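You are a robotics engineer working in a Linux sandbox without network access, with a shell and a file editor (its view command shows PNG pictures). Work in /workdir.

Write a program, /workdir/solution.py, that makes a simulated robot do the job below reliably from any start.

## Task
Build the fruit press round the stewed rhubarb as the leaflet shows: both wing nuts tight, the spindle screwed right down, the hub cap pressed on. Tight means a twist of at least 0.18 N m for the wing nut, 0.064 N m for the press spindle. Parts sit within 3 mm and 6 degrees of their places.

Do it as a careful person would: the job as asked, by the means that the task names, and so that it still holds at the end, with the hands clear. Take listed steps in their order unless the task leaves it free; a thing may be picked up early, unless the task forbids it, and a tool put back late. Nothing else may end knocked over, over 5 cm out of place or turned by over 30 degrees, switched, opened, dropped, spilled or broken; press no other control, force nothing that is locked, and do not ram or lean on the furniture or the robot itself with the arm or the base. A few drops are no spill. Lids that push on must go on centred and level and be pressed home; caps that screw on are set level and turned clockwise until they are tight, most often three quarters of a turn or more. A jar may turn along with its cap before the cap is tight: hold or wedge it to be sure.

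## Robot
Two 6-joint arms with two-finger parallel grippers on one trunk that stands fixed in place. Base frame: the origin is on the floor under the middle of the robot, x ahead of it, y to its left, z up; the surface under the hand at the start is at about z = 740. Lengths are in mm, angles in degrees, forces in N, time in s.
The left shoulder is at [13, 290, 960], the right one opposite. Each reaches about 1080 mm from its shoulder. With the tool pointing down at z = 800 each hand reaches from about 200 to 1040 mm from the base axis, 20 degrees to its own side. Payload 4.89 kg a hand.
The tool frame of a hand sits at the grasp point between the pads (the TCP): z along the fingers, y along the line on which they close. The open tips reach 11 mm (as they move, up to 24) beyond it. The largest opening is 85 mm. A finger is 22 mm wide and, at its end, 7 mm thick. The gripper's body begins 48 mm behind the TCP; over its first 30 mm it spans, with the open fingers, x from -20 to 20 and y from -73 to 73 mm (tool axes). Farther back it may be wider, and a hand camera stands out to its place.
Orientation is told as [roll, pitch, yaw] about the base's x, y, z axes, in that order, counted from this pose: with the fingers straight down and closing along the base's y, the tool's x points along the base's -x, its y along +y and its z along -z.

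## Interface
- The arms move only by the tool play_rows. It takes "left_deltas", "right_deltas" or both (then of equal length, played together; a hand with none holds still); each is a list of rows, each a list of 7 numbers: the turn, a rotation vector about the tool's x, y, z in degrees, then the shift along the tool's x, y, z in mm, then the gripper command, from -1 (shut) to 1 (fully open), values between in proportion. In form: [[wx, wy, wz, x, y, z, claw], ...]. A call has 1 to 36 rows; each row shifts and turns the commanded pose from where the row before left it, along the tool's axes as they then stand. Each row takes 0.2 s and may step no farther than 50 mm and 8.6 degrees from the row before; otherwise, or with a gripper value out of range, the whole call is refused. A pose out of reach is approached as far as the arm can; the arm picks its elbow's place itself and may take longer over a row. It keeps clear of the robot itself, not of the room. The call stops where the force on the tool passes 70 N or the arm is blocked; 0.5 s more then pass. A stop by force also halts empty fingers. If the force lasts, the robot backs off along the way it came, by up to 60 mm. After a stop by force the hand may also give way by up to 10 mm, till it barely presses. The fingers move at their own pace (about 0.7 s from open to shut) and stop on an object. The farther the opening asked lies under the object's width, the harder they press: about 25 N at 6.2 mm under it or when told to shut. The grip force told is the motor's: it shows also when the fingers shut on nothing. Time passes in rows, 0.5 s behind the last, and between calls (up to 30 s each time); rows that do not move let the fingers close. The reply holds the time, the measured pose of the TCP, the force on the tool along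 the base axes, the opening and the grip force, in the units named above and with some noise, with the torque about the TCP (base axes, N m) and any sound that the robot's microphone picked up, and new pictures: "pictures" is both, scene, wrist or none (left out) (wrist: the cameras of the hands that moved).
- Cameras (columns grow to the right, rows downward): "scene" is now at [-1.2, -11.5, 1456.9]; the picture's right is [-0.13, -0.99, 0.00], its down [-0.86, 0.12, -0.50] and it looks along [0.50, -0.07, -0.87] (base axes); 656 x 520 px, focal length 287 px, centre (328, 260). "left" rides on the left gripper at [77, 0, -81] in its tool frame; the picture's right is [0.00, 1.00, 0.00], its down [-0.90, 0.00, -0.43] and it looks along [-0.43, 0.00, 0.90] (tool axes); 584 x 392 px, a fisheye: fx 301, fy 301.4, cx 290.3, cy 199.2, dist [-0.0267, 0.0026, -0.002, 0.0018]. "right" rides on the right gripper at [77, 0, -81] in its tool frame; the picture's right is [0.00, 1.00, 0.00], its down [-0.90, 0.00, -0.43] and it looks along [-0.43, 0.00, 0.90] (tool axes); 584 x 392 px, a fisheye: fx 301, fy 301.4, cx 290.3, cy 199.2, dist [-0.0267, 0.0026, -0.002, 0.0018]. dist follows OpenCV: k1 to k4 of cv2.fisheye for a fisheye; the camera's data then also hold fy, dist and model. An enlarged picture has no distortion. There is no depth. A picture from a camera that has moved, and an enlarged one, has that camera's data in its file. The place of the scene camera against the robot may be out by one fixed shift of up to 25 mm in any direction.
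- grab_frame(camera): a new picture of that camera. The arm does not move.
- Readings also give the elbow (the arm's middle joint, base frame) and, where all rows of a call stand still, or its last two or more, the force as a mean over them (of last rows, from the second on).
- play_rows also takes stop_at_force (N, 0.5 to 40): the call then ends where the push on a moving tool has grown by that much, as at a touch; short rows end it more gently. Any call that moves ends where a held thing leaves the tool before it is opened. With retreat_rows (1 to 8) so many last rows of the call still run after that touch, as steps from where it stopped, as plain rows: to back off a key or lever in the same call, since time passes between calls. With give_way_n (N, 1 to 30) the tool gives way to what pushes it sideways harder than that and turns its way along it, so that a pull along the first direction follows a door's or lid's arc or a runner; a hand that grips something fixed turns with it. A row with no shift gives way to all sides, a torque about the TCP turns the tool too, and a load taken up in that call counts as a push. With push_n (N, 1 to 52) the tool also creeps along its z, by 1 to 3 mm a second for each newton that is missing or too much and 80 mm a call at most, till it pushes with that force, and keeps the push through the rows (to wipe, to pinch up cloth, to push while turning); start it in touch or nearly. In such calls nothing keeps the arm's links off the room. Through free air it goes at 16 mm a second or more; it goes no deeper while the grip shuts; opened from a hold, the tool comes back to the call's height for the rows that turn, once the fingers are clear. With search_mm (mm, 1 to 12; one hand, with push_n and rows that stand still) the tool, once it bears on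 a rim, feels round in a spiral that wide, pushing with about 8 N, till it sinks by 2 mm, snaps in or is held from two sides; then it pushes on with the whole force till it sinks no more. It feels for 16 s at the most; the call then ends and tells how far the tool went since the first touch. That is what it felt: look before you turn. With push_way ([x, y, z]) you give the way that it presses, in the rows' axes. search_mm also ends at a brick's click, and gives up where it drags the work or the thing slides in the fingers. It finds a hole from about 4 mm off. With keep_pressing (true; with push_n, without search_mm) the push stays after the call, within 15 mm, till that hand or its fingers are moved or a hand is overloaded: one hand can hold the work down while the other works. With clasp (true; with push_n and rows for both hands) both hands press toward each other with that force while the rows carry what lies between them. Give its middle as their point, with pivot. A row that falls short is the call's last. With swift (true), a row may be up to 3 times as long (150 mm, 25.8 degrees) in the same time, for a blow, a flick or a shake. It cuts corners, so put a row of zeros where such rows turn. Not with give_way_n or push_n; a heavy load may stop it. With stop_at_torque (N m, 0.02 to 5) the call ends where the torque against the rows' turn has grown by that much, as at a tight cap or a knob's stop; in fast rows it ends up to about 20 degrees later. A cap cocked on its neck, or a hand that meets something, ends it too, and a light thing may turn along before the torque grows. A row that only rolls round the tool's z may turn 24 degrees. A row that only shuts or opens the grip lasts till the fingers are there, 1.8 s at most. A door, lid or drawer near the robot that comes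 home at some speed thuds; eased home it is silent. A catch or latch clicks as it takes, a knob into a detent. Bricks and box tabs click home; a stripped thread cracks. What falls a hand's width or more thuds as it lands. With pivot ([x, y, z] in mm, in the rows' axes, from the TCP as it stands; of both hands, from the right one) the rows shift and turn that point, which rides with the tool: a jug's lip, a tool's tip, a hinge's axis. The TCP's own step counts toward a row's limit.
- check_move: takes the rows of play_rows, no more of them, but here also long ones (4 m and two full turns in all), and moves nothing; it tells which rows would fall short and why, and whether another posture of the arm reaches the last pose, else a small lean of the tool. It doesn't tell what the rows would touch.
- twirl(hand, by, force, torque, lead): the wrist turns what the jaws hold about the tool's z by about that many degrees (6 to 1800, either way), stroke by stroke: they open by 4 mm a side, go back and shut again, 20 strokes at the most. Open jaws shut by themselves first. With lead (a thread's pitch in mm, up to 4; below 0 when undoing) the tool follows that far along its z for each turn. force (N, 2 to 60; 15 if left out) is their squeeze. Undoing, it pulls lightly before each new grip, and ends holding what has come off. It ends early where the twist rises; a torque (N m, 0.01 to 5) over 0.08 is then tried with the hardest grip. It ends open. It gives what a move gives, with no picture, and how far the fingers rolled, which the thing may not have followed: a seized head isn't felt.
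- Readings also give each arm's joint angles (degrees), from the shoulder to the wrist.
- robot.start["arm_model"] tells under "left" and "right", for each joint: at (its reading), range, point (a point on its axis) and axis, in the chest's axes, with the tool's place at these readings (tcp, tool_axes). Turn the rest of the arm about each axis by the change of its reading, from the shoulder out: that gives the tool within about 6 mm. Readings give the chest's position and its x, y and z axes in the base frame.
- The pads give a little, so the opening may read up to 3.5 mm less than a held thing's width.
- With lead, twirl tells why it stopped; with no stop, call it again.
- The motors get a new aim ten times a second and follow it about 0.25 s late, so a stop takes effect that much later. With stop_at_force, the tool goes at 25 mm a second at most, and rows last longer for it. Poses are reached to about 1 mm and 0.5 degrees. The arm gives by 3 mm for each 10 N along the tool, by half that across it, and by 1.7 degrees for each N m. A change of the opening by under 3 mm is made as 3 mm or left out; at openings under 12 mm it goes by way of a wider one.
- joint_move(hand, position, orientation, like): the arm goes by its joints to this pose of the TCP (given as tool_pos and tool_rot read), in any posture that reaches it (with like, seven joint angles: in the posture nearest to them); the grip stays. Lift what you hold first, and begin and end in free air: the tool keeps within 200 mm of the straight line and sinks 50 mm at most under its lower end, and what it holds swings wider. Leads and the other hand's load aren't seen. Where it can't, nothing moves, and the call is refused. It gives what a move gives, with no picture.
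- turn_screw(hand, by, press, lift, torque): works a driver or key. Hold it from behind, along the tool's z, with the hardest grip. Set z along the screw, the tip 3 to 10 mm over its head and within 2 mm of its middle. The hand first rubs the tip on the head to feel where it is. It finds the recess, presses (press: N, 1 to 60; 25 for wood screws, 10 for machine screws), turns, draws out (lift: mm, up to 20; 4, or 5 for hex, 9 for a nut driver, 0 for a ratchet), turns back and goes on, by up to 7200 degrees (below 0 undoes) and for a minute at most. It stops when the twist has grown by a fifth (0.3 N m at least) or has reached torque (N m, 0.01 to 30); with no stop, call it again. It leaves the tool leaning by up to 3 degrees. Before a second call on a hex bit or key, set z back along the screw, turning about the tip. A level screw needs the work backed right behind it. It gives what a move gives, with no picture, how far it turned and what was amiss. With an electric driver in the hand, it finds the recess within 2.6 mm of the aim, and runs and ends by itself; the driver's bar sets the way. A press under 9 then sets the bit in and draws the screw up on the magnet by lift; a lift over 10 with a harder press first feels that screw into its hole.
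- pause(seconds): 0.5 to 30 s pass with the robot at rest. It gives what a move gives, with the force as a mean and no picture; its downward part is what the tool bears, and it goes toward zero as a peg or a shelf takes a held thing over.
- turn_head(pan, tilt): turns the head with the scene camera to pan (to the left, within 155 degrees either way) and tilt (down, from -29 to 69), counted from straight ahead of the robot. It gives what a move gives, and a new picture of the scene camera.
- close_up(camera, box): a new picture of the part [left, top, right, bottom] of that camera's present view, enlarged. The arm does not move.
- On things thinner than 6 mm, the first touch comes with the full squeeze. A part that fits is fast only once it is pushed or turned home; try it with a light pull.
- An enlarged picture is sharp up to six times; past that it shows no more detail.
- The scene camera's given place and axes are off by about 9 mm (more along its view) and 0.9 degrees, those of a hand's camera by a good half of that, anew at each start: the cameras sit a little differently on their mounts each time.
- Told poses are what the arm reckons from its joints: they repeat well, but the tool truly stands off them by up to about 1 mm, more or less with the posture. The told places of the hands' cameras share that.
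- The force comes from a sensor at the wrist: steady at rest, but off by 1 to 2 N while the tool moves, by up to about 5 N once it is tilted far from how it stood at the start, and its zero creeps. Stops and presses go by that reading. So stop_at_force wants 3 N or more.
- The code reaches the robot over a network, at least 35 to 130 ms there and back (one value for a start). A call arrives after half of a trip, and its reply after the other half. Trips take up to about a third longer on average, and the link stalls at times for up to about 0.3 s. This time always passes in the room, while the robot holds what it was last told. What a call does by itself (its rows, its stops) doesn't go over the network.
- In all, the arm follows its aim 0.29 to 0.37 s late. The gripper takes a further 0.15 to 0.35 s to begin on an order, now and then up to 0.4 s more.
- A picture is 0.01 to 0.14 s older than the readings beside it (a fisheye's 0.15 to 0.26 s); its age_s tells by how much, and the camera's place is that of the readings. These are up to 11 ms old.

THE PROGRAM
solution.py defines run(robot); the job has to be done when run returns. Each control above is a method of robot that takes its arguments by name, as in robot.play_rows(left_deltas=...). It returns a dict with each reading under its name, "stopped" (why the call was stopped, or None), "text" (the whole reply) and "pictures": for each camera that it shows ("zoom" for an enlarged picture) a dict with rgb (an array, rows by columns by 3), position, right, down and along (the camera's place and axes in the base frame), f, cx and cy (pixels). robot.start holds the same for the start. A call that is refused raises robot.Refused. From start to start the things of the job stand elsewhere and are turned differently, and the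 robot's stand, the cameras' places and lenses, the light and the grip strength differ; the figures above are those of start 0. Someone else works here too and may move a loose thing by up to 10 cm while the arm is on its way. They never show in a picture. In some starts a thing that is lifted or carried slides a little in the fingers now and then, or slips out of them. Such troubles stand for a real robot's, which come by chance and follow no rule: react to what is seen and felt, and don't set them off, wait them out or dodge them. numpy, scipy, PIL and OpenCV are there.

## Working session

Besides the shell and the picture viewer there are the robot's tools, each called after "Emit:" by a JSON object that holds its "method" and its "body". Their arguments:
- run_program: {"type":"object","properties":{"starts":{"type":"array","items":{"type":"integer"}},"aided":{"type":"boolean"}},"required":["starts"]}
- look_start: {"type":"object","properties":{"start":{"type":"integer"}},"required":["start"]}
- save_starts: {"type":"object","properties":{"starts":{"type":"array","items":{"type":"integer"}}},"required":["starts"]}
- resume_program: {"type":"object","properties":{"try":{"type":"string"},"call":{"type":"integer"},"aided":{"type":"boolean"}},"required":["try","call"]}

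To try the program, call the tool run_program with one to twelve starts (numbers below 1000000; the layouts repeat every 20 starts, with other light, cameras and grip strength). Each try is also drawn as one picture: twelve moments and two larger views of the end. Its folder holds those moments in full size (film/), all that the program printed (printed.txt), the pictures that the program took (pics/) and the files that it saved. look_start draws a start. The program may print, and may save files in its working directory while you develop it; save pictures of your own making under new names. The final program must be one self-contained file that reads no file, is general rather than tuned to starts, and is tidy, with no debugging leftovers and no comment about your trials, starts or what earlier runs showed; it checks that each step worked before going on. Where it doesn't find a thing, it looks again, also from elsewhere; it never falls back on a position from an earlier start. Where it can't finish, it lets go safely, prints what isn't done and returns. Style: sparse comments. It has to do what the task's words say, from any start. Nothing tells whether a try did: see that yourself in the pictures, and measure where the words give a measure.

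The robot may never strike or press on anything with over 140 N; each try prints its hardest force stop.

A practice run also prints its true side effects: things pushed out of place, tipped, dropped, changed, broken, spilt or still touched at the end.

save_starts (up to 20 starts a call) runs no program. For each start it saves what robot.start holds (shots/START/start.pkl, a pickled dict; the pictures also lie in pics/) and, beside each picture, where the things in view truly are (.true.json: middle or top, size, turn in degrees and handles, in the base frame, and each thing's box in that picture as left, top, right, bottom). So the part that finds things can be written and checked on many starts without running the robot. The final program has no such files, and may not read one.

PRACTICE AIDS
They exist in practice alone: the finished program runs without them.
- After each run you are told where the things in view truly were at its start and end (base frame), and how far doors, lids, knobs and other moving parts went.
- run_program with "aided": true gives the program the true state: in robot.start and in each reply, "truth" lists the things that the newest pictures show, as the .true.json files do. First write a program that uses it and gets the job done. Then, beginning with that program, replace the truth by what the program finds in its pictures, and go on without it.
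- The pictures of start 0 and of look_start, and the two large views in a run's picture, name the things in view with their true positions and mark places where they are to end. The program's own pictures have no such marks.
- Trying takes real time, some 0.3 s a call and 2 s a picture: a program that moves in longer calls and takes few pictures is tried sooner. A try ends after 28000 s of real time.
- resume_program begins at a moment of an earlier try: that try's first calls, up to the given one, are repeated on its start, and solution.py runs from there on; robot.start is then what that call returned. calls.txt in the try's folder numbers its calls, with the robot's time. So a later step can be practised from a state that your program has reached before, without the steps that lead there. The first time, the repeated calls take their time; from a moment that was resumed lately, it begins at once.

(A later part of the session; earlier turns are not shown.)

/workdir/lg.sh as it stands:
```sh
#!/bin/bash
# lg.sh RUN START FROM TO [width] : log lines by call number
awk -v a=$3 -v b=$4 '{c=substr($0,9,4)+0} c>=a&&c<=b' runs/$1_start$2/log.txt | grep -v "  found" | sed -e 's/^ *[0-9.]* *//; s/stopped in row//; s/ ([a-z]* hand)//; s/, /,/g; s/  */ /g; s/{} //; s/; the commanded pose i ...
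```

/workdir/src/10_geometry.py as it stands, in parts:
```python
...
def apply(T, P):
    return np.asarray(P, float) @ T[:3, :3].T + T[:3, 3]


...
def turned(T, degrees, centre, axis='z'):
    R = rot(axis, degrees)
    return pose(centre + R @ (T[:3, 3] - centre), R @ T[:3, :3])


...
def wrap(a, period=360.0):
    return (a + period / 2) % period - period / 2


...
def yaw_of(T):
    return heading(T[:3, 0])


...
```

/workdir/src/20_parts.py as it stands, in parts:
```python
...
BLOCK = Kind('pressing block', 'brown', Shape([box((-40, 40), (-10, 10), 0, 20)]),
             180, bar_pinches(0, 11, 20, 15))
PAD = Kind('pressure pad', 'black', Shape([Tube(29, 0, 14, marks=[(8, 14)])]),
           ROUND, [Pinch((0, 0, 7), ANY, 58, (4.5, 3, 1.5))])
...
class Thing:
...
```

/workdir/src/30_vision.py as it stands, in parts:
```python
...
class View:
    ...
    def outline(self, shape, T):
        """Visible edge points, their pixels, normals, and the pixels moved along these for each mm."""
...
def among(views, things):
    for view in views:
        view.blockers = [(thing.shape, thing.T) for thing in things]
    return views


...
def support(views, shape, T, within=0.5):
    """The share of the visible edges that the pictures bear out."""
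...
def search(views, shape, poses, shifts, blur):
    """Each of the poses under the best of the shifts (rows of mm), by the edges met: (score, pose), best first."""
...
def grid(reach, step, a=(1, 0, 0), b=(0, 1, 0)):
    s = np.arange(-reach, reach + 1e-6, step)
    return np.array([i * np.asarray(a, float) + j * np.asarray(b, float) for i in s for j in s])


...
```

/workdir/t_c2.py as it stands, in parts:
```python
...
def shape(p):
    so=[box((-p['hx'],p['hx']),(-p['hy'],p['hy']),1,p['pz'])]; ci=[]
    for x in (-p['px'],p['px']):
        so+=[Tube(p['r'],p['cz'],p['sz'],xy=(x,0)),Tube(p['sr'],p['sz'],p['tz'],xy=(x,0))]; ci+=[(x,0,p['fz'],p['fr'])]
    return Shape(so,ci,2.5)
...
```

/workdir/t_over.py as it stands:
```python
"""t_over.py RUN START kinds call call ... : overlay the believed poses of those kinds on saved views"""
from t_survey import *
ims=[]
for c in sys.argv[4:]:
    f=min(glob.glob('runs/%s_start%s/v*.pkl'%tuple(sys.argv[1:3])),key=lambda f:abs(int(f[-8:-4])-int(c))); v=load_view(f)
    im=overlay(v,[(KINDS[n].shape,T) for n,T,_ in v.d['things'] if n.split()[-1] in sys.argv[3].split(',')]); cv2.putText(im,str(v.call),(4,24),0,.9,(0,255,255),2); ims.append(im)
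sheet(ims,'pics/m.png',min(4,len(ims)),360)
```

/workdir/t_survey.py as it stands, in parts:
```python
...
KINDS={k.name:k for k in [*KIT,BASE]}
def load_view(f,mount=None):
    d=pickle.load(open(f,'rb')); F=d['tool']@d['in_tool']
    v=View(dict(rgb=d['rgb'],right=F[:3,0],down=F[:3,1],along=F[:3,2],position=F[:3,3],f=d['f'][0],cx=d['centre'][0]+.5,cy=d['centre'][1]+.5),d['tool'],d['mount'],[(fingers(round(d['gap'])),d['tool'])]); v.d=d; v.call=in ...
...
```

View /workdir/pics/m1.png

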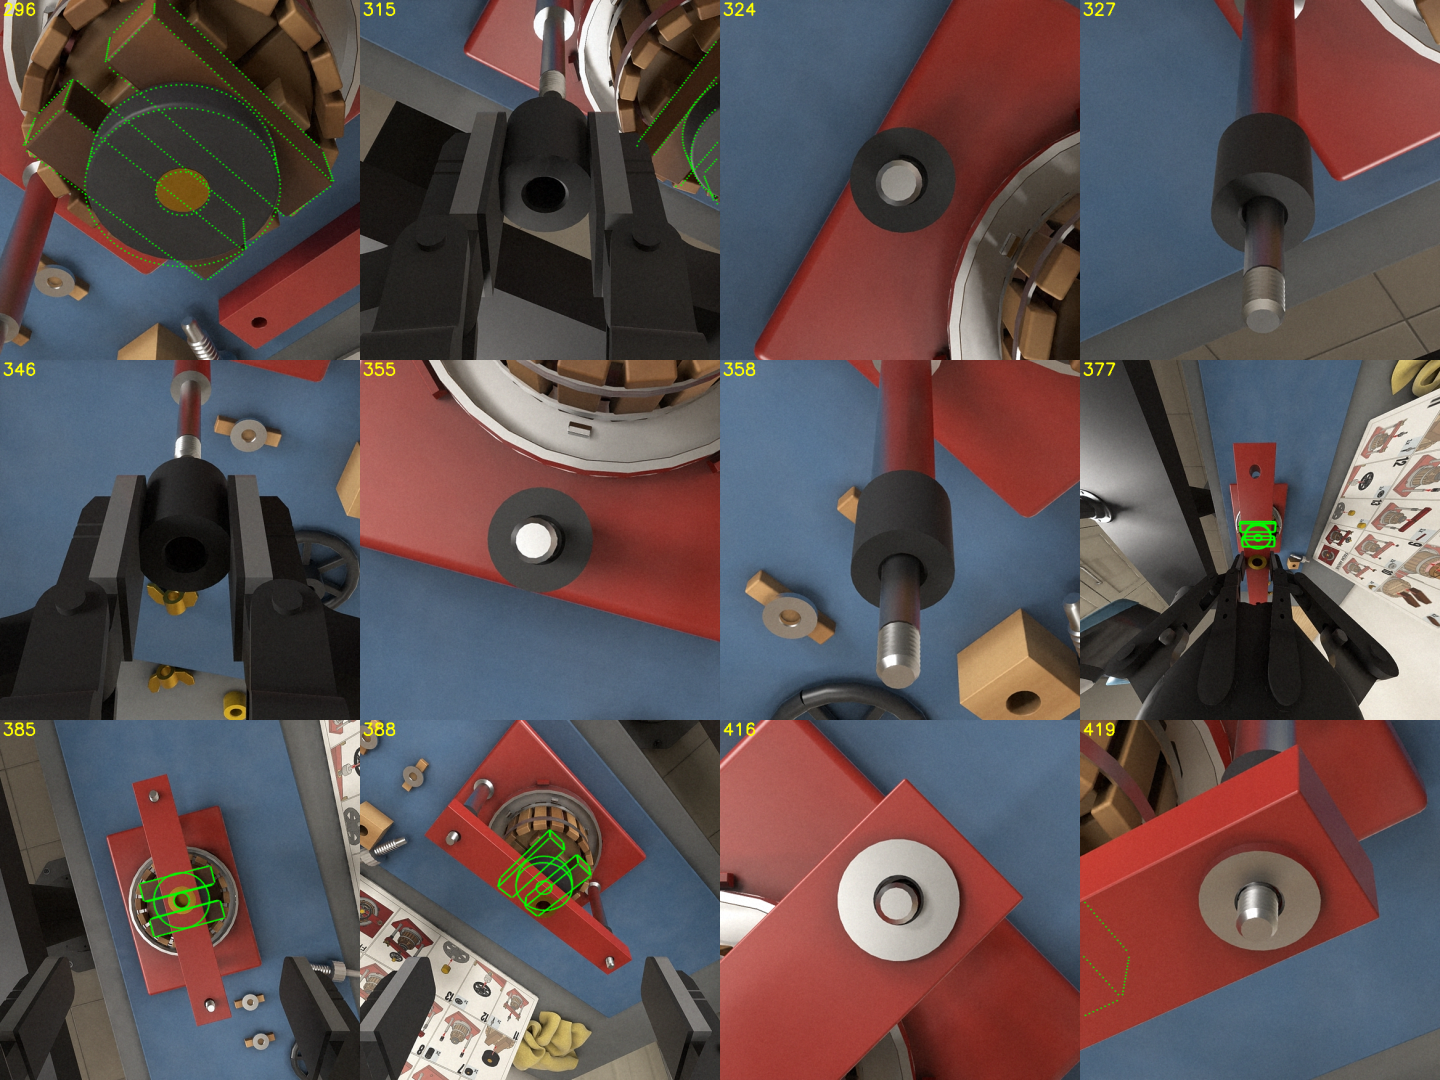

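```bash
cd /workdir && export OMP_NUM_THREADS=1 && cat t_survey.py | head -40 && cat > t_track.py <<'E'
"""t_track.py RUN START : how far pad and blocks seem shifted in each saved view"""
from t_survey import *
for f in sorted(glob.glob('runs/%s_start%s/v*.pkl'%tuple(sys.argv[1:3]))):
    v=load_view(f)
    things=[Thing(KINDS[n],T) for n,T,fitted in v.d['things'] if fitted]
    out=[]
    for t in things:
        if t.kind in (PAD,BLOCK):
            among([v],[o for o in things if o is not t])
            n=len(v.outline(t.shape,t.T)[0])
            if n<25: out.append('%s -'%t.kind.name[-3:]); continue
            s0=support([v],t.shape,t.T,0.8)
            poses=[turned(t.T,a,t.middle) for a in (range(-20,21,2) if t.kind is BLOCK else [0])]
            r=search([v],t.shape,poses,grid(14,1),0.7)
            if not r: continue
            T=r[0][1]
            out.append('%s n%d s0 %.2f s1 %.2f d %s %.0f'%(t.kind.name[-3:],n,s0,support([v],t.shape,T,0.8),np.round(apply(T,t.shape.middle)-t.middle)[:2],wrap(yaw_of(T)-yaw_of(t.T))))
    if any(not o.endswith('-') for o in out): print(v.call,' | '.join(out))
E
python3 t_track.py 018 99; echo; python3 t_track.py 018 84
```

```text
"""python3 t_survey.py runglob [verbose kinds]: redo the survey offline and compare with truth"""
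from mock import *
KINDS={k.name:k for k in [*KIT,BASE]}
def load_view(f,mount=None):
    d=pickle.load(open(f,'rb')); F=d['tool']@d['in_tool']
    v=View(dict(rgb=d['rgb'],right=F[:3,0],down=F[:3,1],along=F[:3,2],position=F[:3,3],f=d['f'][0],cx=d['centre'][0]+.5,cy=d['centre'][1]+.5),d['tool'],d['mount'],[(fingers(round(d['gap'])),d['tool'])]); v.d=d; v.call=int(f[-8:-4]); return v
def bench_of(S):
    j=Job.__new__(Job); j.bench=Bench(); j.furnish(S['things'][0][1],S['mat'],S['room'][1]); return j.bench
def judge(s,things):
    tr=truth(s); bad=[]
    for k,n in KIT.items():
        got=[t for t in things if t.kind is k]
        if len(got)<n: bad.append('%s missing'%k.name)
        for t in got:
            c=[np.linalg.norm(t.middle-x['centre']) for x in tr if NAME[x['name']] is k]
            if c and min(c)>8: bad.append('%s off %.0f at %s'%(k.name,min(c),t.middle.round()))
    return bad
if __name__=='__main__':
  for d in sorted(glob.glob('runs/%s'%sys.argv[1])):
    s=int(d.split('start')[1]); S=pickle.load(open(d+'/state00.pkl','rb')); b=bench_of(S); t0=time.time()
    views=[load_view(f.replace('/o0','/v0').replace('_survey.jpg','.pkl')) for f in sorted(glob.glob(d+'/o*_survey.jpg'))[:6]]
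    ad=b.detect; tr=truth(s); marg=[]
    def adopt(views,kind,*a):
        found=ad(views,kind,*a); C=[x['centre'] for x in tr if NAME[x['name']] is kind] or ([np.add(x['centre'],(0,0,-5)) for x in tr if 'washer' in x['name']] if kind is REST else [apply(found[0][1],kind.shape.middle)])
        dist=[min(np.linalg.norm(apply(T,kind.shape.middle)-c) for c in C) for _,T in found]
        good=[max([sc for sc,T in found if np.linalg.norm(apply(T,kind.shape.middle)-c)<9],default=0) for c in C]; false=max([sc for (sc,_),e in zip(found,dist) if e>25],default=0)
        if min(good)<1.6*false or min(good)<0.3: marg.append('%s %.2f/%.2f'%(kind.name.split()[-1],min(good),false))
        if kind.name.split()[-1] in sys.argv[2:]: print('   ',kind.name,[('%.2f'%sc,apply(T,kind.shape.middle).round().tolist(),round(tilt_of(T)),round(e)) for (sc,T),e in list(zip(found,dist))[:7]])
        return found
    b.detect=adopt; b.take_stock(views)
    print(s,judge(s,b.things),marg,'%.0fs'%(time.time()-t0),flush=True)
    S['things']=[(t.kind.name,t.T,t.fitted) for t in b.things]; S['mat']=b.mat.T; os.makedirs('states',exist_ok=True); pickle.dump(S,open('states/%d.pkl'%(s%20),'wb'))
    if 'draw' in sys.argv: sheet([overlay(v,[(t.shape,t.T) for t in b.things]) for v in among(views,[])],'pics/s%d.png'%s,3,584)
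253 ock n157 s0 0.91 s1 0.91 d [0. 0.] 0
261 ock n207 s0 0.96 s1 0.96 d [0. 0.] 0
264 ock n237 s0 0.78 s1 0.96 d [0. 0.] 2
285 ock n228 s0 0.47 s1 0.52 d [1. 0.] 0 | ock n197 s0 0.81 s1 0.80 d [0. 0.] -2
293 ock n188 s0 0.59 s1 0.49 d [2. 1.] 0 | ock n185 s0 0.60 s1 0.58 d [-1.  0.] 0
296 ock n237 s0 0.52 s1 0.51 d [1. 1.] 2 | ock n219 s0 0.82 s1 0.82 d [0. 0.] 0
315 pad n49 s0 0.98 s1 0.44 d [-13.   9.] 0 | ock - | ock n81 s0 0.88 s1 0.92 d [1. 0.] 0
361 pad - | ock - | ock n30 s0 0.93 s1 0.96 d [-1.  0.] 0
364 pad - | ock n29 s0 0.94 s1 0.72 d [0. 7.] -8 | ock n80 s0 0.85 s1 0.92 d [0. 0.] -2
368 pad - | ock n29 s0 0.45 s1 0.86 d [-1.  2.] -6 | ock -
373 pad - | ock n44 s0 0.42 s1 0.55 d [0. 2.] -4 | ock -
377 pad n181 s0 0.15 s1 0.22 d [2. 2.] 0 | ock n98 s0 0.61 s1 0.51 d [-11.   7.] -12 | ock n169 s0 0.41 s1 0.33 d [-9. 10.] -12
385 pad n154 s0 0.61 s1 0.55 d [0. 1.] 0 | ock n106 s0 0.49 s1 0.68 d [2. 1.] 0 | ock n93 s0 0.68 s1 0.52 d [-8. -8.] -20
388 pad n185 s0 0.39 s1 0.40 d [1. 2.] 0 | ock n198 s0 0.49 s1 0.46 d [1. 0.] 0 | ock n117 s0 0.69 s1 0.54 d [0. 2.] 4

269 ock n157 s0 0.74 s1 0.83 d [1. 0.] 0
277 ock n165 s0 0.91 s1 0.91 d [0. 0.] 0
280 ock n219 s0 0.94 s1 0.94 d [0. 0.] 0
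301 ock n177 s0 0.80 s1 0.80 d [0. 0.] 0 | ock n178 s0 0.32 s1 0.28 d [-6. 14.] -14
309 ock n165 s0 0.63 s1 0.58 d [-1.  0.] 0 | ock n166 s0 0.64 s1 0.59 d [0. 1.] 0
312 ock n201 s0 0.80 s1 0.80 d [0. 0.] 0 | ock n217 s0 0.55 s1 0.55 d [0. 0.] 0
322 pad n166 s0 0.63 s1 0.63 d [0. 0.] 0 | ock n116 s0 0.68 s1 0.60 d [ 0. -1.] 2 | ock n180 s0 0.75 s1 0.75 d [0. 0.] 0
325 pad n185 s0 0.25 s1 0.85 d [-3.  2.] 0 | ock n87 s0 0.49 s1 0.80 d [-2. -0.] 2 | ock n173 s0 0.39 s1 0.89 d [-1.  1.] 0
361 pad - | ock n47 s0 0.96 s1 0.34 d [13. 13.] -18 | ock -
412 pad n82 s0 0.90 s1 0.99 d [ 0. -1.] 0 | ock n66 s0 0.97 s1 0.57 d [-1. -1.] 0 | ock n48 s0 0.94 s1 0.97 d [ 0. -1.] 2
416 pad - | ock - | ock n55 s0 0.43 s1 0.52 d [-3.  2.] -6
421 pad - | ock n38 s0 0.54 s1 0.31 d [ 6. -2.] 8 | ock n95 s0 0.56 s1 0.67 d [-1. -2.] 2
425 pad n175 s0 0.13 s1 0.25 d [5. 6.] 0 | ock n155 s0 0.29 s1 0.33 d [-2. -2.] -18 | ock n97 s0 0.58 s1 0.49 d [-5. 14.] -6
435 pad n154 s0 0.58 s1 0.58 d [0. 0.] 0 | ock n86 s0 0.66 s1 0.66 d [0. 0.] 0 | ock n102 s0 0.60 s1 0.29 d [  0. -10.] 16
438 pad n185 s0 0.40 s1 0.40 d [0. 0.] 0 | ock n117 s0 0.75 s1 0.63 d [1. 1.] 2 | ock n179 s0 0.42 s1 0.35 d [-7. -4.] 14
749 pad - | ock - | ock n53 s0 0.79 s1 0.98 d [0. 1.] 0
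937 pad n65 s0 0.40 s1 0.82 d [ 1. -1.] 0 | ock n86 s0 0.69 s1 0.56 d [0. 7.] -12 | ock n55 s0 0.91 s1 0.87 d [2. 0.] 0
948 pad n67 s0 1.00 s1 0.94 d [0. 1.] 0 | ock n66 s0 0.95 s1 0.95 d [0. 0.] 0 | ock n79 s0 0.91 s1 0.82 d [ 0. -0.] 2
951 pad n65 s0 0.65 s1 0.74 d [2. 3.] 0 | ock n105 s0 0.93 s1 0.93 d [0. 0.] 0 | ock n102 s0 0.84 s1 0.73 d [-1.  0.] 0
1000 pad n66 s0 0.90 s1 0.95 d [-1.  1.] 0 | ock n66 s0 0.91 s1 0.89 d [-1.  0.] 0 | ock n78 s0 0.87 s1 0.99 d [-1.  1.] 0
1003 pad n67 s0 1.00 s1 1.00 d [0. 0.] 0 | ock n104 s0 0.98 s1 0.98 d [0. 0.] 0 | ock n89 s0 0.82 s1 0.80 d [-1. -2.] -4
1023 pad n87 s0 0.72 s1 0.66 d [ 0. -1.] 0 | ock n110 s0 0.90 s1 0.90 d [0. 0.] 0 | ock n99 s0 0.57 s1 0.54 d [-10.  13.] 2
1031 pad n67 s0 0.70 s1 0.59 d [ 14. -14.] 0 | ock n66 s0 0.65 s1 0.51 d [ 10. -14.] 8 | ock n79 s0 0.74 s1 0.54 d [-10.  13.] 12
1034 pad n65 s0 0.93 s1 0.93 d [0. 0.] 0 | ock n58 s0 0.83 s1 0.75 d [0. 1.] 2 | ock n93 s0 0.80 s1 0.93 d [0. 3.] 4
1101 pad n49 s0 0.84 s1 0.63 d [-14.   0.] 0 | ock n55 s0 0.81 s1 0.52 d [-7. 12.] 16 | ock n65 s0 0.84 s1 0.48 d [-12.  -5.] -18
1115 pad n48 s0 0.95 s1 0.60 d [-14.   0.] 0 | ock n54 s0 0.82 s1 0.46 d [  9. -11.] 16 | ock n63 s0 0.82 s1 0.44 d [-10.  -4.] -16
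```

```bash
cd /workdir && ./lg.sh 018 99 474 540 210; echo; grep -n "=== STEP" runs/018_start84/log.txt | tail -8; ls runs/018_start84/film
```

```text
474 . r 3 [412.5,-407.0,785.6] [-2.2,64.3,-104.4] F [-1.5,-2.4,-1.4] T [0.29,-0.14,-0.18] gap 41.2 28.7 
475 . r 3 [412.6,-407.1,780.0] [-2.2,64.3,-103.9] F [-1.0,-2.8,-1.7] T [0.34,-0.13,-0.1] gap 41.2 29.3 
476 . r 3 {force: 4} [412.7,-407.0,770.0] [-2.1,64.4,-103.8] F [-0.6,-2.2,2.5] T [0.29,-0.15,-0.11] gap 3.6 25.3 STOP 3: the held thing left the tool
477 . r 1 [412.6,-407.0,769.6] [-1.9,64.3,-103.6] F [-1.4,-2.8,-1.2] T [0.32,-0.15,-0.16] gap 49.2 0.0 
478 . r 5 [406.2,-438.3,784.6] [-1.9,64.3,-103.6] F [-1.5,-2.7,-1.9] T [0.39,-0.16,-0.19] gap 49.2 0.1 
480 . r 11 [423.8,-430.4,838.0] [0.1,25.4,-74.6] F [0.4,-2.0,-0.6] T [0.3,0.05,-0.02] gap 85.1 0.0 
483 . r 11 [401.9,-384.4,843.2] [0.1,-9.5,-44.7] F [0.3,0.2,-0.1] T [-0.02,0.04,0.0] gap 85.1 0.0 
484 inspect wing nut 0.89 [ 409.6 -420.6 748.9] tilt 0.4 yaw 78.1 moved 19.4 76.0 miss 461.6 -180.1 0.4
484 - pick right
484 plan right pinch [ 0. 0. 17.] facing 0 lean 0 depth 8 aside 0 wing nut [ 409.6 -420.7 780.4] tilt 180.0 yaw 168.1
486 . r 9 [409.6,-420.7,840.2] [0.1,-0.1,-11.6] F [0.0,0.0,-0.3] T [0.01,0.01,0.01] gap 49.2 0.0 
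487 . r 6 [410.0,-420.8,800.4] [0.1,-0.1,-11.6] F [0.5,-0.3,-0.1] T [0.06,0.06,0.03] gap 48.8 0.0 
488 last look 0.98 [ 409.6 -420.9 749. ] tilt 0.0 yaw 78.1 moved 0.3 0.0
489 . r 3 [408.8,-420.8,798.6] [0.1,-0.2,-11.6] F [0.5,0.0,0.0] T [0.02,0.06,0.03] gap 48.8 0.1 
490 . r 5 {force: 3.5} [410.3,-421.2,779.9] [0.1,0.3,-12.1] F [1.1,-0.2,-0.2] T [0.05,0.15,0.03] gap 48.8 0.0 
491 . r 1 [410.2,-421.1,780.0] [0.1,0.3,-12.1] F [0.9,-0.1,-0.3] T [0.03,0.13,0.04] gap 44.9 0.1 
492 . r 1 [410.2,-421.1,780.1] [0.1,0.3,-12.1] F [1.2,-0.2,-0.2] T [0.03,0.16,0.03] gap 41.9 17.4 
493 . r 1 [410.2,-421.1,780.2] [0.1,0.3,-12.1] F [1.0,-0.1,0.3] T [0.04,0.14,0.04] gap 41.9 28.9 
494 . r 5 [410.5,-421.1,804.9] [0.1,0.3,-12.2] F [0.7,-0.4,-0.2] T [0.07,0.1,0.0] gap 41.9 29.2 
495 hold 0.99 shift [0.3 0.2 0.2] turn [-0. 0.6 -0.2] gap 41.9
495 - put right
497 . r 30 [393.8,40.9,998.5] [0.2,-0.5,169.1] F [0.6,-0.6,0.0] T [0.1,0.09,0.01] gap 41.9 29.6 
498 . r 3 [389.9,40.4,998.3] [0.2,-0.5,169.6] F [1.0,-0.2,-0.3] T [0.04,0.15,0.02] gap 41.9 29.3 
499 . r 5 [389.8,40.1,978.4] [-0.2,-0.1,169.6] F [0.8,-0.2,-0.3] T [0.05,0.12,0.01] gap 41.9 29.0 
500 hold 0.97 shift [-0.4 -0.3 -0.2] turn [0. 0.2 0. ] gap 41.9
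500 - lower right
501 . r 3 [389.6,40.9,971.7] [0.3,-0.7,169.8] F [1.0,-0.5,-0.3] T [0.09,0.14,0.01] gap 41.9 29.5 
502 . r 3 [389.6,40.9,965.5] [-0.2,-0.2,169.8] F [0.9,0.0,0.0] T [0.01,0.14,0.02] gap 41.9 29.3 
503 . r 3 {force: 6} [389.6,40.1,961.0] [-0.2,-0.2,169.8] F [0.8,-1.5,0.4] T [0.15,0.15,0.0] gap 41.9 29.3 STOP 3: the force on the tool changed by as much as was asked; the commanded pose now lies on the rows 
503 - start_thread right
504 . r 36 {push_n: 5,torque: 0.15} [390.0,39.7,959.8] [0.3,-0.5,-125.2] F [-0.7,-3.4,5.1] T [0.04,0.13,0.04] gap 41.9 29.6 
505 . r 4 [390.0,39.7,959.8] [0.3,-0.5,-125.2] F [0.6,-2.9,-4.6] T [0.04,0.07,0.0] gap 41.9 28.7 
505 TROUBLE in start_thread : the wing nut did not catch its thread
505 - recover right
506 . r 5 [389.7,40.9,987.1] [0.0,-0.2,-125.1] F [0.8,-0.4,-0.6] T [0.07,0.11,0.01] gap 30.7 0.0 STOP 5: the held thing left the tool
506 TROUBLE in recover : 5: the held thing left the tool
506 - set_down right
507 . r 36 {force: 4} [389.9,40.7,964.1] [-0.1,-0.2,-125.1] F [0.5,-0.5,1.2] T [0.11,0.06,0.02] gap 0.0 20.0 STOP 8: the force on the tool changed by as much as was asked; the commanded pose now lies on the row
508 . r 1 [389.8,40.7,964.3] [-0.1,-0.2,-125.1] F [0.0,0.0,0.0] T [0.39,0.49,-0.01] gap 48.5 0.1 
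509 . r 5 [389.5,40.8,998.9] [-0.2,-0.2,-125.1] F [1.2,0.0,-0.9] T [0.01,0.17,0.0] gap 49.2 0.1 
511 . r 27 [379.0,-700.2,1099.5] [-0.1,0.1,-45.0] F [0.6,0.0,-0.5] T [0.01,0.09,0.0] gap 49.2 0.0 
511 END done 12 wall 1341 cpu 116

359:  718.2  406 === STEP 9 cross beam wall 1246 cpu 127
388:  777.0  438 === STEP 10 washer wall 1367 cpu 129
416:  828.0  469 === STEP 11 washer wall 1440 cpu 131
444:  868.4  500 === STEP 12 wing nut wall 1504 cpu 133
650: 1202.4  700 === STEP 13 wing nut wall 2310 cpu 155
849: 1530.3  893 === STEP 14 spindle wall 3090 cpu 175
959: 1748.8 1003 === STEP 15 hand wheel wall 3529 cpu 196
987: 1800.5 1034 === STEP 16 hub cap wall 3602 cpu 201
00_0s.png
01_56s.png
02_110s.png
03_185s.png
04_295s.png
05_462s.png
06_713s.png
07_928s.png
08_1141s.png
09_1333s.png
10_1638s.png
11_1932s.png
```

```bash
cd /workdir && export OMP_NUM_THREADS=1 && python3 t_over.py 018 84 pad,block 948 951 1000 1003 1023 1031 1034 1101 && cp pics/m.png pics/m1.png; ./lg.sh 018 84 893 1010 190 | cut -c1-190
```

```text
893 inspect wing nut 0.92 [ 389.4 -159.6 921.2] tilt 0.7 yaw 31.0 moved 0.6 157.3 miss 0.4 -7.9 0.7
893 === STEP 14 spindle wall 3090 cpu 175
895 . r 11 [566.4,-221.3,869.1] [0.4,25.5,-59.4] F [0.1,0.5,0.5] T [-0.1,-0.02,0.02] gap 85.3 0.0 
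898 . r 11 [548.3,-159.0,870.5] [0.1,-9.1,-89.4] F [0.8,-0.8,0.1] T [0.12,0.11,-0.01] gap 85.3 0.0 
899 inspect spindle 0.75 [ 489.8 -223.1 763.4] tilt 90.1 yaw 115.2 moved 113.2 173.5 miss 202.5 -188.0 90.1
899 - pick right
899 plan right pinch [ 0. 0. 58.] facing 12 lean -12 depth 7 aside 0 spindle [ 422.5 -385.6 781. ] tilt 168.0 yaw 55.2
899 plan right pinch [ 0. 0. 80.] facing 12 lean 0 depth 6 aside 0 spindle [ 562.2 -189. 782.5] tilt 180.0 yaw 25.2
901 . r 13 [562.1,-187.5,851.1] [-0.2,0.0,-154.3] F [0.5,-0.1,0.7] T [0.01,0.08,0.01] gap 17.6 0.1 
902 . r 6 [562.4,-186.8,811.9] [-0.2,0.0,-154.3] F [0.9,-0.3,0.9] T [0.05,0.14,0.02] gap 17.6 0.1 
903 last look 0.80 [ 490.1 -223.2 764.2] tilt 90.1 yaw 115.2 moved 0.3 0.0
904 . r 3 [562.0,-188.8,808.5] [-0.2,0.0,-154.8] F [0.7,0.3,1.1] T [-0.05,0.11,0.02] gap 17.6 0.1 
905 . r 7 {force: 3.5} [562.7,-190.0,782.6] [0.5,0.1,-154.8] F [0.4,0.1,0.8] T [0.0,0.05,0.02] gap 17.6 0.0 
906 . r 1 [562.8,-190.0,782.6] [0.5,0.1,-154.8] F [0.5,0.2,0.9] T [-0.02,0.05,0.01] gap 10.1 38.5 
907 . r 7 [563.0,-189.8,827.5] [0.2,-0.1,-154.8] F [0.7,-0.3,-1.3] T [0.06,0.05,0.0] gap 10.1 38.8 
908 hold 0.62 shift [-0.2 0. -0.2] turn [ 0. 0.2 -0.7] gap 10.1
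908 - put right
910 . r 36 [529.7,-177.1,883.5] [-77.4,68.4,4.8] F [2.5,-3.6,-3.0] T [-0.15,0.11,-0.41] gap 9.7 38.8 
911 . r 5 [539.6,-161.5,878.2] [-107.3,88.7,-17.7] F [2.4,-4.2,-3.0] T [-0.18,0.06,-0.34] gap 9.7 38.8 
912 . r 6 [539.6,-222.1,879.0] [-106.2,88.7,-16.6] F [2.7,-3.4,-3.3] T [-0.23,0.07,-0.39] gap 9.7 38.7 
913 hold 0.68 shift [0. 0.1 0. ] turn [-0. 0.2 -0.3] gap 9.7
913 - lower right
914 . r 3 [539.1,-221.1,870.9] [-73.2,89.1,16.4] F [2.7,-3.9,-2.4] T [-0.09,0.07,-0.37] gap 9.7 39.4 
915 . r 3 [539.2,-221.4,865.7] [-73.3,89.1,16.3] F [2.7,-3.9,-2.6] T [-0.12,0.07,-0.38] gap 9.7 39.1 
916 . r 11 {force: 5} [538.9,-221.0,829.6] [-79.7,89.2,10.0] F [2.8,-4.0,-0.2] T [-0.19,0.06,-0.38] gap 9.7 38.4 STOP 11: the force on the tool changed by as much as was asked; the commanded
917 . r 1 [538.9,-221.0,829.6] [-79.6,89.1,9.5] F [3.0,-3.9,-0.9] T [-0.12,0.07,-0.43] gap 17.6 0.0 
918 . r 5 [539.5,-186.2,829.5] [-79.5,89.2,9.6] F [3.0,-4.3,-1.3] T [-0.16,0.05,-0.43] gap 17.6 0.1 
920 . r 17 [569.1,-222.1,903.1] [0.1,25.5,29.8] F [1.6,-0.3,-0.1] T [0.02,0.2,-0.09] gap 85.3 0.0 
923 . r 25 [555.0,-210.6,903.6] [-0.2,-9.3,-120.0] F [1.1,-0.6,0.1] T [0.08,0.15,-0.01] gap 85.3 0.1 
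924 inspect spindle 0.89 [ 539.6 -239.8 748.8] tilt 0.5 yaw 0.2 moved 1.1 0.3 miss 234.4 -155.1 0.4
924 - pick right
924 plan right pinch [ 0. 0. 58.] facing 22 lean 0 depth 7 aside 0 spindle [ 539.9 -239.6 823.8] tilt 180.0 yaw 60.2
926 . r 7 [539.5,-239.4,868.5] [0.0,0.1,-119.9] F [0.5,0.2,0.9] T [-0.01,0.08,0.02] gap 37.4 0.0 
927 last look 0.92 [ 539.7 -239.1 749.1] tilt 0.1 yaw 0.2 moved 0.5 0.1
928 . r 3 [540.0,-239.5,865.7] [0.0,0.1,-119.9] F [0.6,-0.2,1.1] T [0.03,0.08,0.02] gap 37.4 0.0 
929 . r 11 {force: 3.5} [539.8,-239.3,824.1] [-0.3,-0.4,-119.9] F [0.3,0.0,1.1] T [0.0,0.05,0.02] gap 37.4 0.0 
930 . r 1 [539.8,-239.3,824.2] [-0.3,-0.4,-119.9] F [0.2,0.1,1.3] T [0.02,0.06,0.02] gap 29.9 38.6 
931 . r 7 [539.7,-239.4,868.9] [-0.3,-0.4,-119.9] F [0.7,-0.4,-1.1] T [0.06,0.08,0.0] gap 29.9 39.2 
932 hold 0.84 shift [-0.1 -0. 0.3] turn [-0.2 0.5 0. ] gap 29.9
932 - put right
934 . r 36 [419.5,-82.0,1021.0] [0.6,-0.5,115.5] F [1.4,-0.3,-0.5] T [0.04,0.19,0.01] gap 29.9 38.9 
935 . r 8 [390.5,-59.4,1030.8] [0.0,-1.1,159.8] F [1.2,-0.3,-1.3] T [0.06,0.17,0.01] gap 29.9 39.1 
936 . r 5 [390.9,-59.3,1010.8] [0.0,-1.1,159.8] F [0.6,-0.2,-0.8] T [0.02,0.08,0.02] gap 29.9 39.0 
937 hold 0.79 shift [-0.3 -0. -0. ] turn [ 0.3 -0.2 -0. ] gap 29.9
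937 - lower right
938 . r 3 [389.8,-60.1,1003.7] [-0.1,-0.6,159.8] F [1.2,-0.4,-0.2] T [0.06,0.18,0.0] gap 29.9 38.6 
939 . r 3 [389.9,-60.1,997.4] [-0.1,-0.7,160.3] F [0.9,-0.4,-0.9] T [0.05,0.13,0.0] gap 29.9 38.4 
940 . r 6 {force: 6} [388.8,-60.1,979.1] [0.0,-0.8,160.3] F [-2.7,0.7,-0.3] T [0.03,0.15,0.03] gap 29.9 38.4 STOP 6: the force on the tool changed by as much as was asked; the commanded pose
940 - start_thread right
941 . r 36 {push_n: 5,torque: 0.15} [389.0,-60.0,975.9] [0.0,-0.8,-134.8] F [-2.2,-2.9,2.2] T [-0.15,0.15,0.02] gap 29.9 38.8 
942 . r 4 [389.1,-59.9,975.9] [0.0,-0.9,-135.0] F [-1.2,-2.0,-8.2] T [0.06,0.01,0.02] gap 29.9 38.7 
943 . r 3 [389.1,-59.9,975.9] [0.0,-0.9,-135.0] F [-2.5,-3.2,-0.7] T [0.03,0.1,0.02] gap 29.9 38.9 
944 . r 1 [389.0,-59.9,975.9] [0.0,-0.9,-134.9] F [0.8,-0.2,1.1] T [0.03,0.11,0.01] gap 38.2 0.0 
945 . r 5 [390.0,-59.2,1011.6] [0.0,-0.9,-134.9] F [1.0,-0.5,-0.2] T [0.08,0.13,-0.01] gap 38.2 0.0 
947 . r 8 [364.7,-85.0,1054.3] [-0.1,25.9,-134.8] F [-0.2,-0.8,0.5] T [0.11,0.02,0.05] gap 85.3 0.0 
950 . r 9 [411.9,-36.8,1055.5] [0.0,-9.2,-134.7] F [1.0,-0.7,0.4] T [0.1,0.12,-0.02] gap 85.3 0.1 
951 inspect spindle 0.92 [388.7 -60.3 900.8] tilt 0.4 yaw -14.9 moved 0.4 0.1 miss 0.9 -3.4 0.4
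951 - screw_down right
951 - take_for_turning right
953 . r 36 [395.1,-55.6,1057.2] [1.4,0.4,114.2] F [0.9,-0.4,0.5] T [0.05,0.13,0.01] gap 42.1 0.2 
954 . r 9 [390.9,-59.5,1057.8] [-0.3,-0.2,165.3] F [0.7,-0.2,0.6] T [0.02,0.09,0.01] gap 42.1 0.0 
955 . r 3 [390.4,-59.2,1055.2] [0.0,0.2,165.3] F [0.7,0.0,0.8] T [0.01,0.09,0.02] gap 42.1 0.0 
956 . r 6 [389.9,-60.2,1016.1] [0.0,0.2,165.3] F [0.7,-0.1,1.1] T [0.02,0.1,0.01] gap 42.1 0.0 
957 . r 4 [389.1,-59.1,1000.3] [0.1,0.2,164.8] F [1.1,-0.6,1.0] T [0.1,0.15,0.01] gap 42.1 0.0 
958 . r 7 {force: 4} [389.6,-59.1,975.1] [0.1,0.2,164.8] F [0.7,0.0,0.9] T [0.0,0.09,0.02] gap 42.1 0.0 
959 . r 0 {seconds: 0.5} [389.6,-59.1,975.1] [0.1,0.2,164.8] F [0.7,0.2,1.0] T [-0.02,0.1,0.01] gap 42.1 0.1 
960 . r 0 {seconds: 0.5} [389.6,-59.1,975.1] [0.1,0.2,164.8] F [0.9,0.0,1.1] T [0.0,0.12,0.03] gap 42.1 0.1 
961 . r 1 [389.2,-60.1,975.3] [0.2,0.2,164.8] F [0.0,-2.6,1.6] T [-0.07,0.11,0.02] gap 29.5 38.2 
962 . r 13 {push_n: 2,torque: 0.064} [389.2,-59.5,972.1] [0.1,0.1,-134.9] F [0.2,-1.1,2.6] T [0.04,0.12,0.03] gap 29.5 38.9 
963 . r 1 [389.2,-59.5,972.1] [0.1,0.1,-134.9] F [1.0,-0.5,0.3] T [0.08,0.12,0.01] gap 42.1 0.1 
963 - take_for_turning right
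964 . r 13 [389.3,-59.3,971.6] [0.1,-0.1,165.2] F [0.8,-0.1,0.8] T [0.02,0.1,0.01] gap 42.1 0.1 
965 . r 3 [390.2,-59.5,972.4] [0.1,-0.1,165.2] F [1.3,-0.2,0.6] T [0.04,0.19,0.0] gap 42.1 0.0 
966 . r 0 {seconds: 0.5} [390.2,-59.5,972.4] [0.1,-0.1,165.2] F [1.2,-0.1,0.5] T [0.02,0.16,0.01] gap 42.1 0.0 
967 . r 0 {seconds: 0.5} [390.2,-59.5,972.4] [0.1,-0.1,165.2] F [1.3,-0.2,0.5] T [0.02,0.18,0.0] gap 42.1 0.0 
968 . r 1 [390.3,-60.1,972.4] [0.3,-0.1,165.2] F [0.8,-2.5,0.7] T [-0.07,0.19,0.0] gap 29.9 39.0 
969 . r 13 {push_n: 2,torque: 0.064} [389.7,-59.1,969.1] [0.2,0.4,-134.9] F [0.9,2.3,2.9] T [0.0,0.08,0.02] gap 29.9 38.8 
970 . r 1 [389.6,-59.6,968.6] [-0.1,0.1,-134.7] F [0.9,0.1,0.9] T [-0.01,0.12,0.01] gap 42.1 0.1 
970 - take_for_turning right
971 . r 13 [389.9,-59.3,969.0] [-0.1,-0.2,165.1] F [0.8,0.1,0.7] T [-0.02,0.12,-0.01] gap 42.1 0.0 
972 . r 3 [389.7,-59.3,969.0] [-0.1,0.3,165.5] F [1.0,-0.2,0.9] T [0.03,0.15,0.0] gap 42.1 0.0 
973 . r 0 {seconds: 0.5} [389.7,-59.3,969.0] [-0.1,0.3,165.5] F [1.0,-0.1,0.8] T [0.02,0.14,0.0] gap 42.1 0.1 
974 . r 0 {seconds: 0.5} [389.7,-59.3,969.0] [-0.1,0.3,165.5] F [1.0,-0.2,0.7] T [0.02,0.15,0.0] gap 42.1 0.1 
975 . r 1 [389.7,-59.9,969.1] [-0.1,0.3,165.5] F [1.0,-0.3,0.9] T [-0.06,0.14,0.01] gap 29.9 38.5 
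976 . r 13 {push_n: 2,torque: 0.064} [389.8,-59.2,965.5] [-0.1,0.2,-134.9] F [0.1,2.6,0.4] T [0.13,0.3,0.02] gap 29.9 39.0 
977 . r 1 [389.5,-60.4,965.5] [-0.1,0.2,-135.0] F [0.8,-0.3,0.3] T [0.04,0.1,0.02] gap 42.1 0.0 
977 - take_for_turning right
978 . r 13 [389.7,-60.4,965.3] [-0.1,0.0,165.2] F [0.9,-0.2,0.1] T [0.03,0.13,0.0] gap 42.1 0.0 
979 . r 3 [390.0,-59.2,965.2] [-0.1,0.0,164.6] F [0.9,-0.7,0.0] T [0.1,0.12,0.0] gap 42.1 0.0 
980 . r 0 {seconds: 0.5} [390.0,-59.2,965.3] [-0.1,0.0,164.6] F [1.0,-0.4,0.0] T [0.06,0.14,0.0] gap 42.1 0.0 
981 . r 0 {seconds: 0.5} [390.0,-59.2,965.3] [-0.1,0.0,164.6] F [1.0,-0.7,-0.1] T [0.1,0.13,0.0] gap 42.1 0.0 
982 . r 1 [389.8,-59.9,965.4] [0.0,0.0,164.6] F [0.2,-3.3,0.6] T [0.04,0.13,-0.01] gap 29.5 38.7 
983 . r 8 {push_n: 2,torque: 0.064} [388.5,-59.7,963.6] [-0.1,0.3,-9.6] F [-4.7,-3.3,1.7] T [0.16,0.37,0.02] gap 29.5 38.9 
984 . r 21 {push_n: 2,torque: 0.064} [388.8,-59.2,962.8] [0.0,-0.1,-66.2] F [0.1,-0.8,0.8] T [0.15,0.11,-0.08] gap 29.5 38.9 STOP 11: the torque grew by the amount asked
984 - tighten right
985 . r 0 {seconds: 0.5} [388.8,-59.2,962.8] [0.0,-0.1,-66.0] F [0.7,-0.7,0.5] T [0.12,0.12,-0.05] gap 29.5 38.6 
986 . r 1 [388.8,-59.1,962.8] [0.0,-0.1,-68.5] F [1.4,-0.4,0.9] T [0.07,0.18,0.1] gap 29.5 38.7 
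987 . r 0 {seconds: 0.5} [388.8,-59.1,962.8] [0.0,-0.1,-68.5] F [1.2,-0.4,0.9] T [0.07,0.14,0.1] gap 29.5 39.0 
988 . r 1 [388.8,-59.1,962.8] [0.0,-0.1,-71.5] F [0.7,-0.5,0.6] T [0.09,0.06,0.11] gap 29.5 38.1 
989 . r 0 {seconds: 0.5} [388.8,-59.1,962.8] [0.0,-0.1,-71.5] F [0.7,-0.2,0.6] T [0.05,0.08,0.1] gap 29.5 38.6 
990 . r 1 [388.9,-59.1,962.7] [0.0,-0.1,-74.6] F [1.2,-0.3,0.8] T [0.06,0.13,0.12] gap 29.5 38.9 
991 . r 0 {seconds: 0.5} [388.9,-59.1,962.7] [0.0,-0.1,-74.6] F [1.3,-0.4,0.6] T [0.07,0.14,0.1] gap 29.5 38.7 
992 . r 1 [388.9,-59.1,962.7] [0.0,-0.1,-77.5] F [1.0,-0.2,0.4] T [0.03,0.12,0.12] gap 29.5 38.8 
993 . r 0 {seconds: 0.5} [388.9,-59.1,962.7] [0.0,-0.1,-77.6] F [0.7,-0.4,0.4] T [0.07,0.08,0.12] gap 29.5 39.2 
994 . r 0 {seconds: 0.5} [388.9,-59.1,962.7] [0.0,-0.1,-77.6] F [0.7,-0.2,0.4] T [0.05,0.09,0.12] gap 29.5 39.1 
995 . r 0 {seconds: 0.5} [388.9,-59.1,962.7] [0.0,-0.1,-77.6] F [0.7,-0.4,0.7] T [0.06,0.1,0.12] gap 29.5 38.7 
996 . r 1 [388.9,-59.1,962.7] [0.0,-0.1,-77.6] F [0.7,-0.3,0.4] T [0.05,0.11,0.0] gap 42.1 0.0 
997 . r 5 [389.0,-59.2,1002.9] [0.0,-0.1,-77.6] F [0.7,-0.3,-0.2] T [0.03,0.1,0.0] gap 42.1 0.2 
999 . r 9 [406.0,-89.2,1042.4] [0.4,25.4,-59.4] F [0.4,-0.2,-0.5] T [0.03,0.05,0.01] gap 85.3 0.0 
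1002 . r 11 [359.7,-43.5,1042.9] [0.0,-9.3,-29.7] F [0.5,-1.1,0.3] T [0.18,0.07,0.01] gap 85.3 0.1 
1003 inspect spindle 0.99 [389. -59.6 887.9] tilt 0.1 yaw -77.6 moved 1.0 0.5 miss 0.9 -16.3 0.2
1003 === STEP 15 hand wheel wall 3529 cpu 196
1005 . r 15 [553.5,-368.0,862.5] [0.1,25.5,-59.5] F [0.8,-0.4,0.4] T [0.01,0.07,0.02] gap 85.3 0.1 
1008 . r 18 [562.6,-322.2,863.7] [0.0,-9.5,-149.5] F [1.3,-1.0,-0.3] T [0.13,0.18,-0.04] gap 85.3 0.1 
1009 . r 3 [561.1,-324.3,862.7] [0.0,-9.5,-150.0] F [1.2,-0.5,-0.2] T [0.06,0.17,-0.04] gap 85.3 0.1 
1010 inspect hand wheel 0.89 [ 534.8 -339.4 748.6] tilt 0.7 yaw 29.9 moved 0.4 0.8 miss 315.3 -204.8 0.6
1010 - pick right
1010 plan right pinch [ 0. 0. 16.] facing 18 lean 0 depth 5 aside 0 hand wheel [ 534.8 -339.5 784.4] tilt 180.0 yaw 29.9
```

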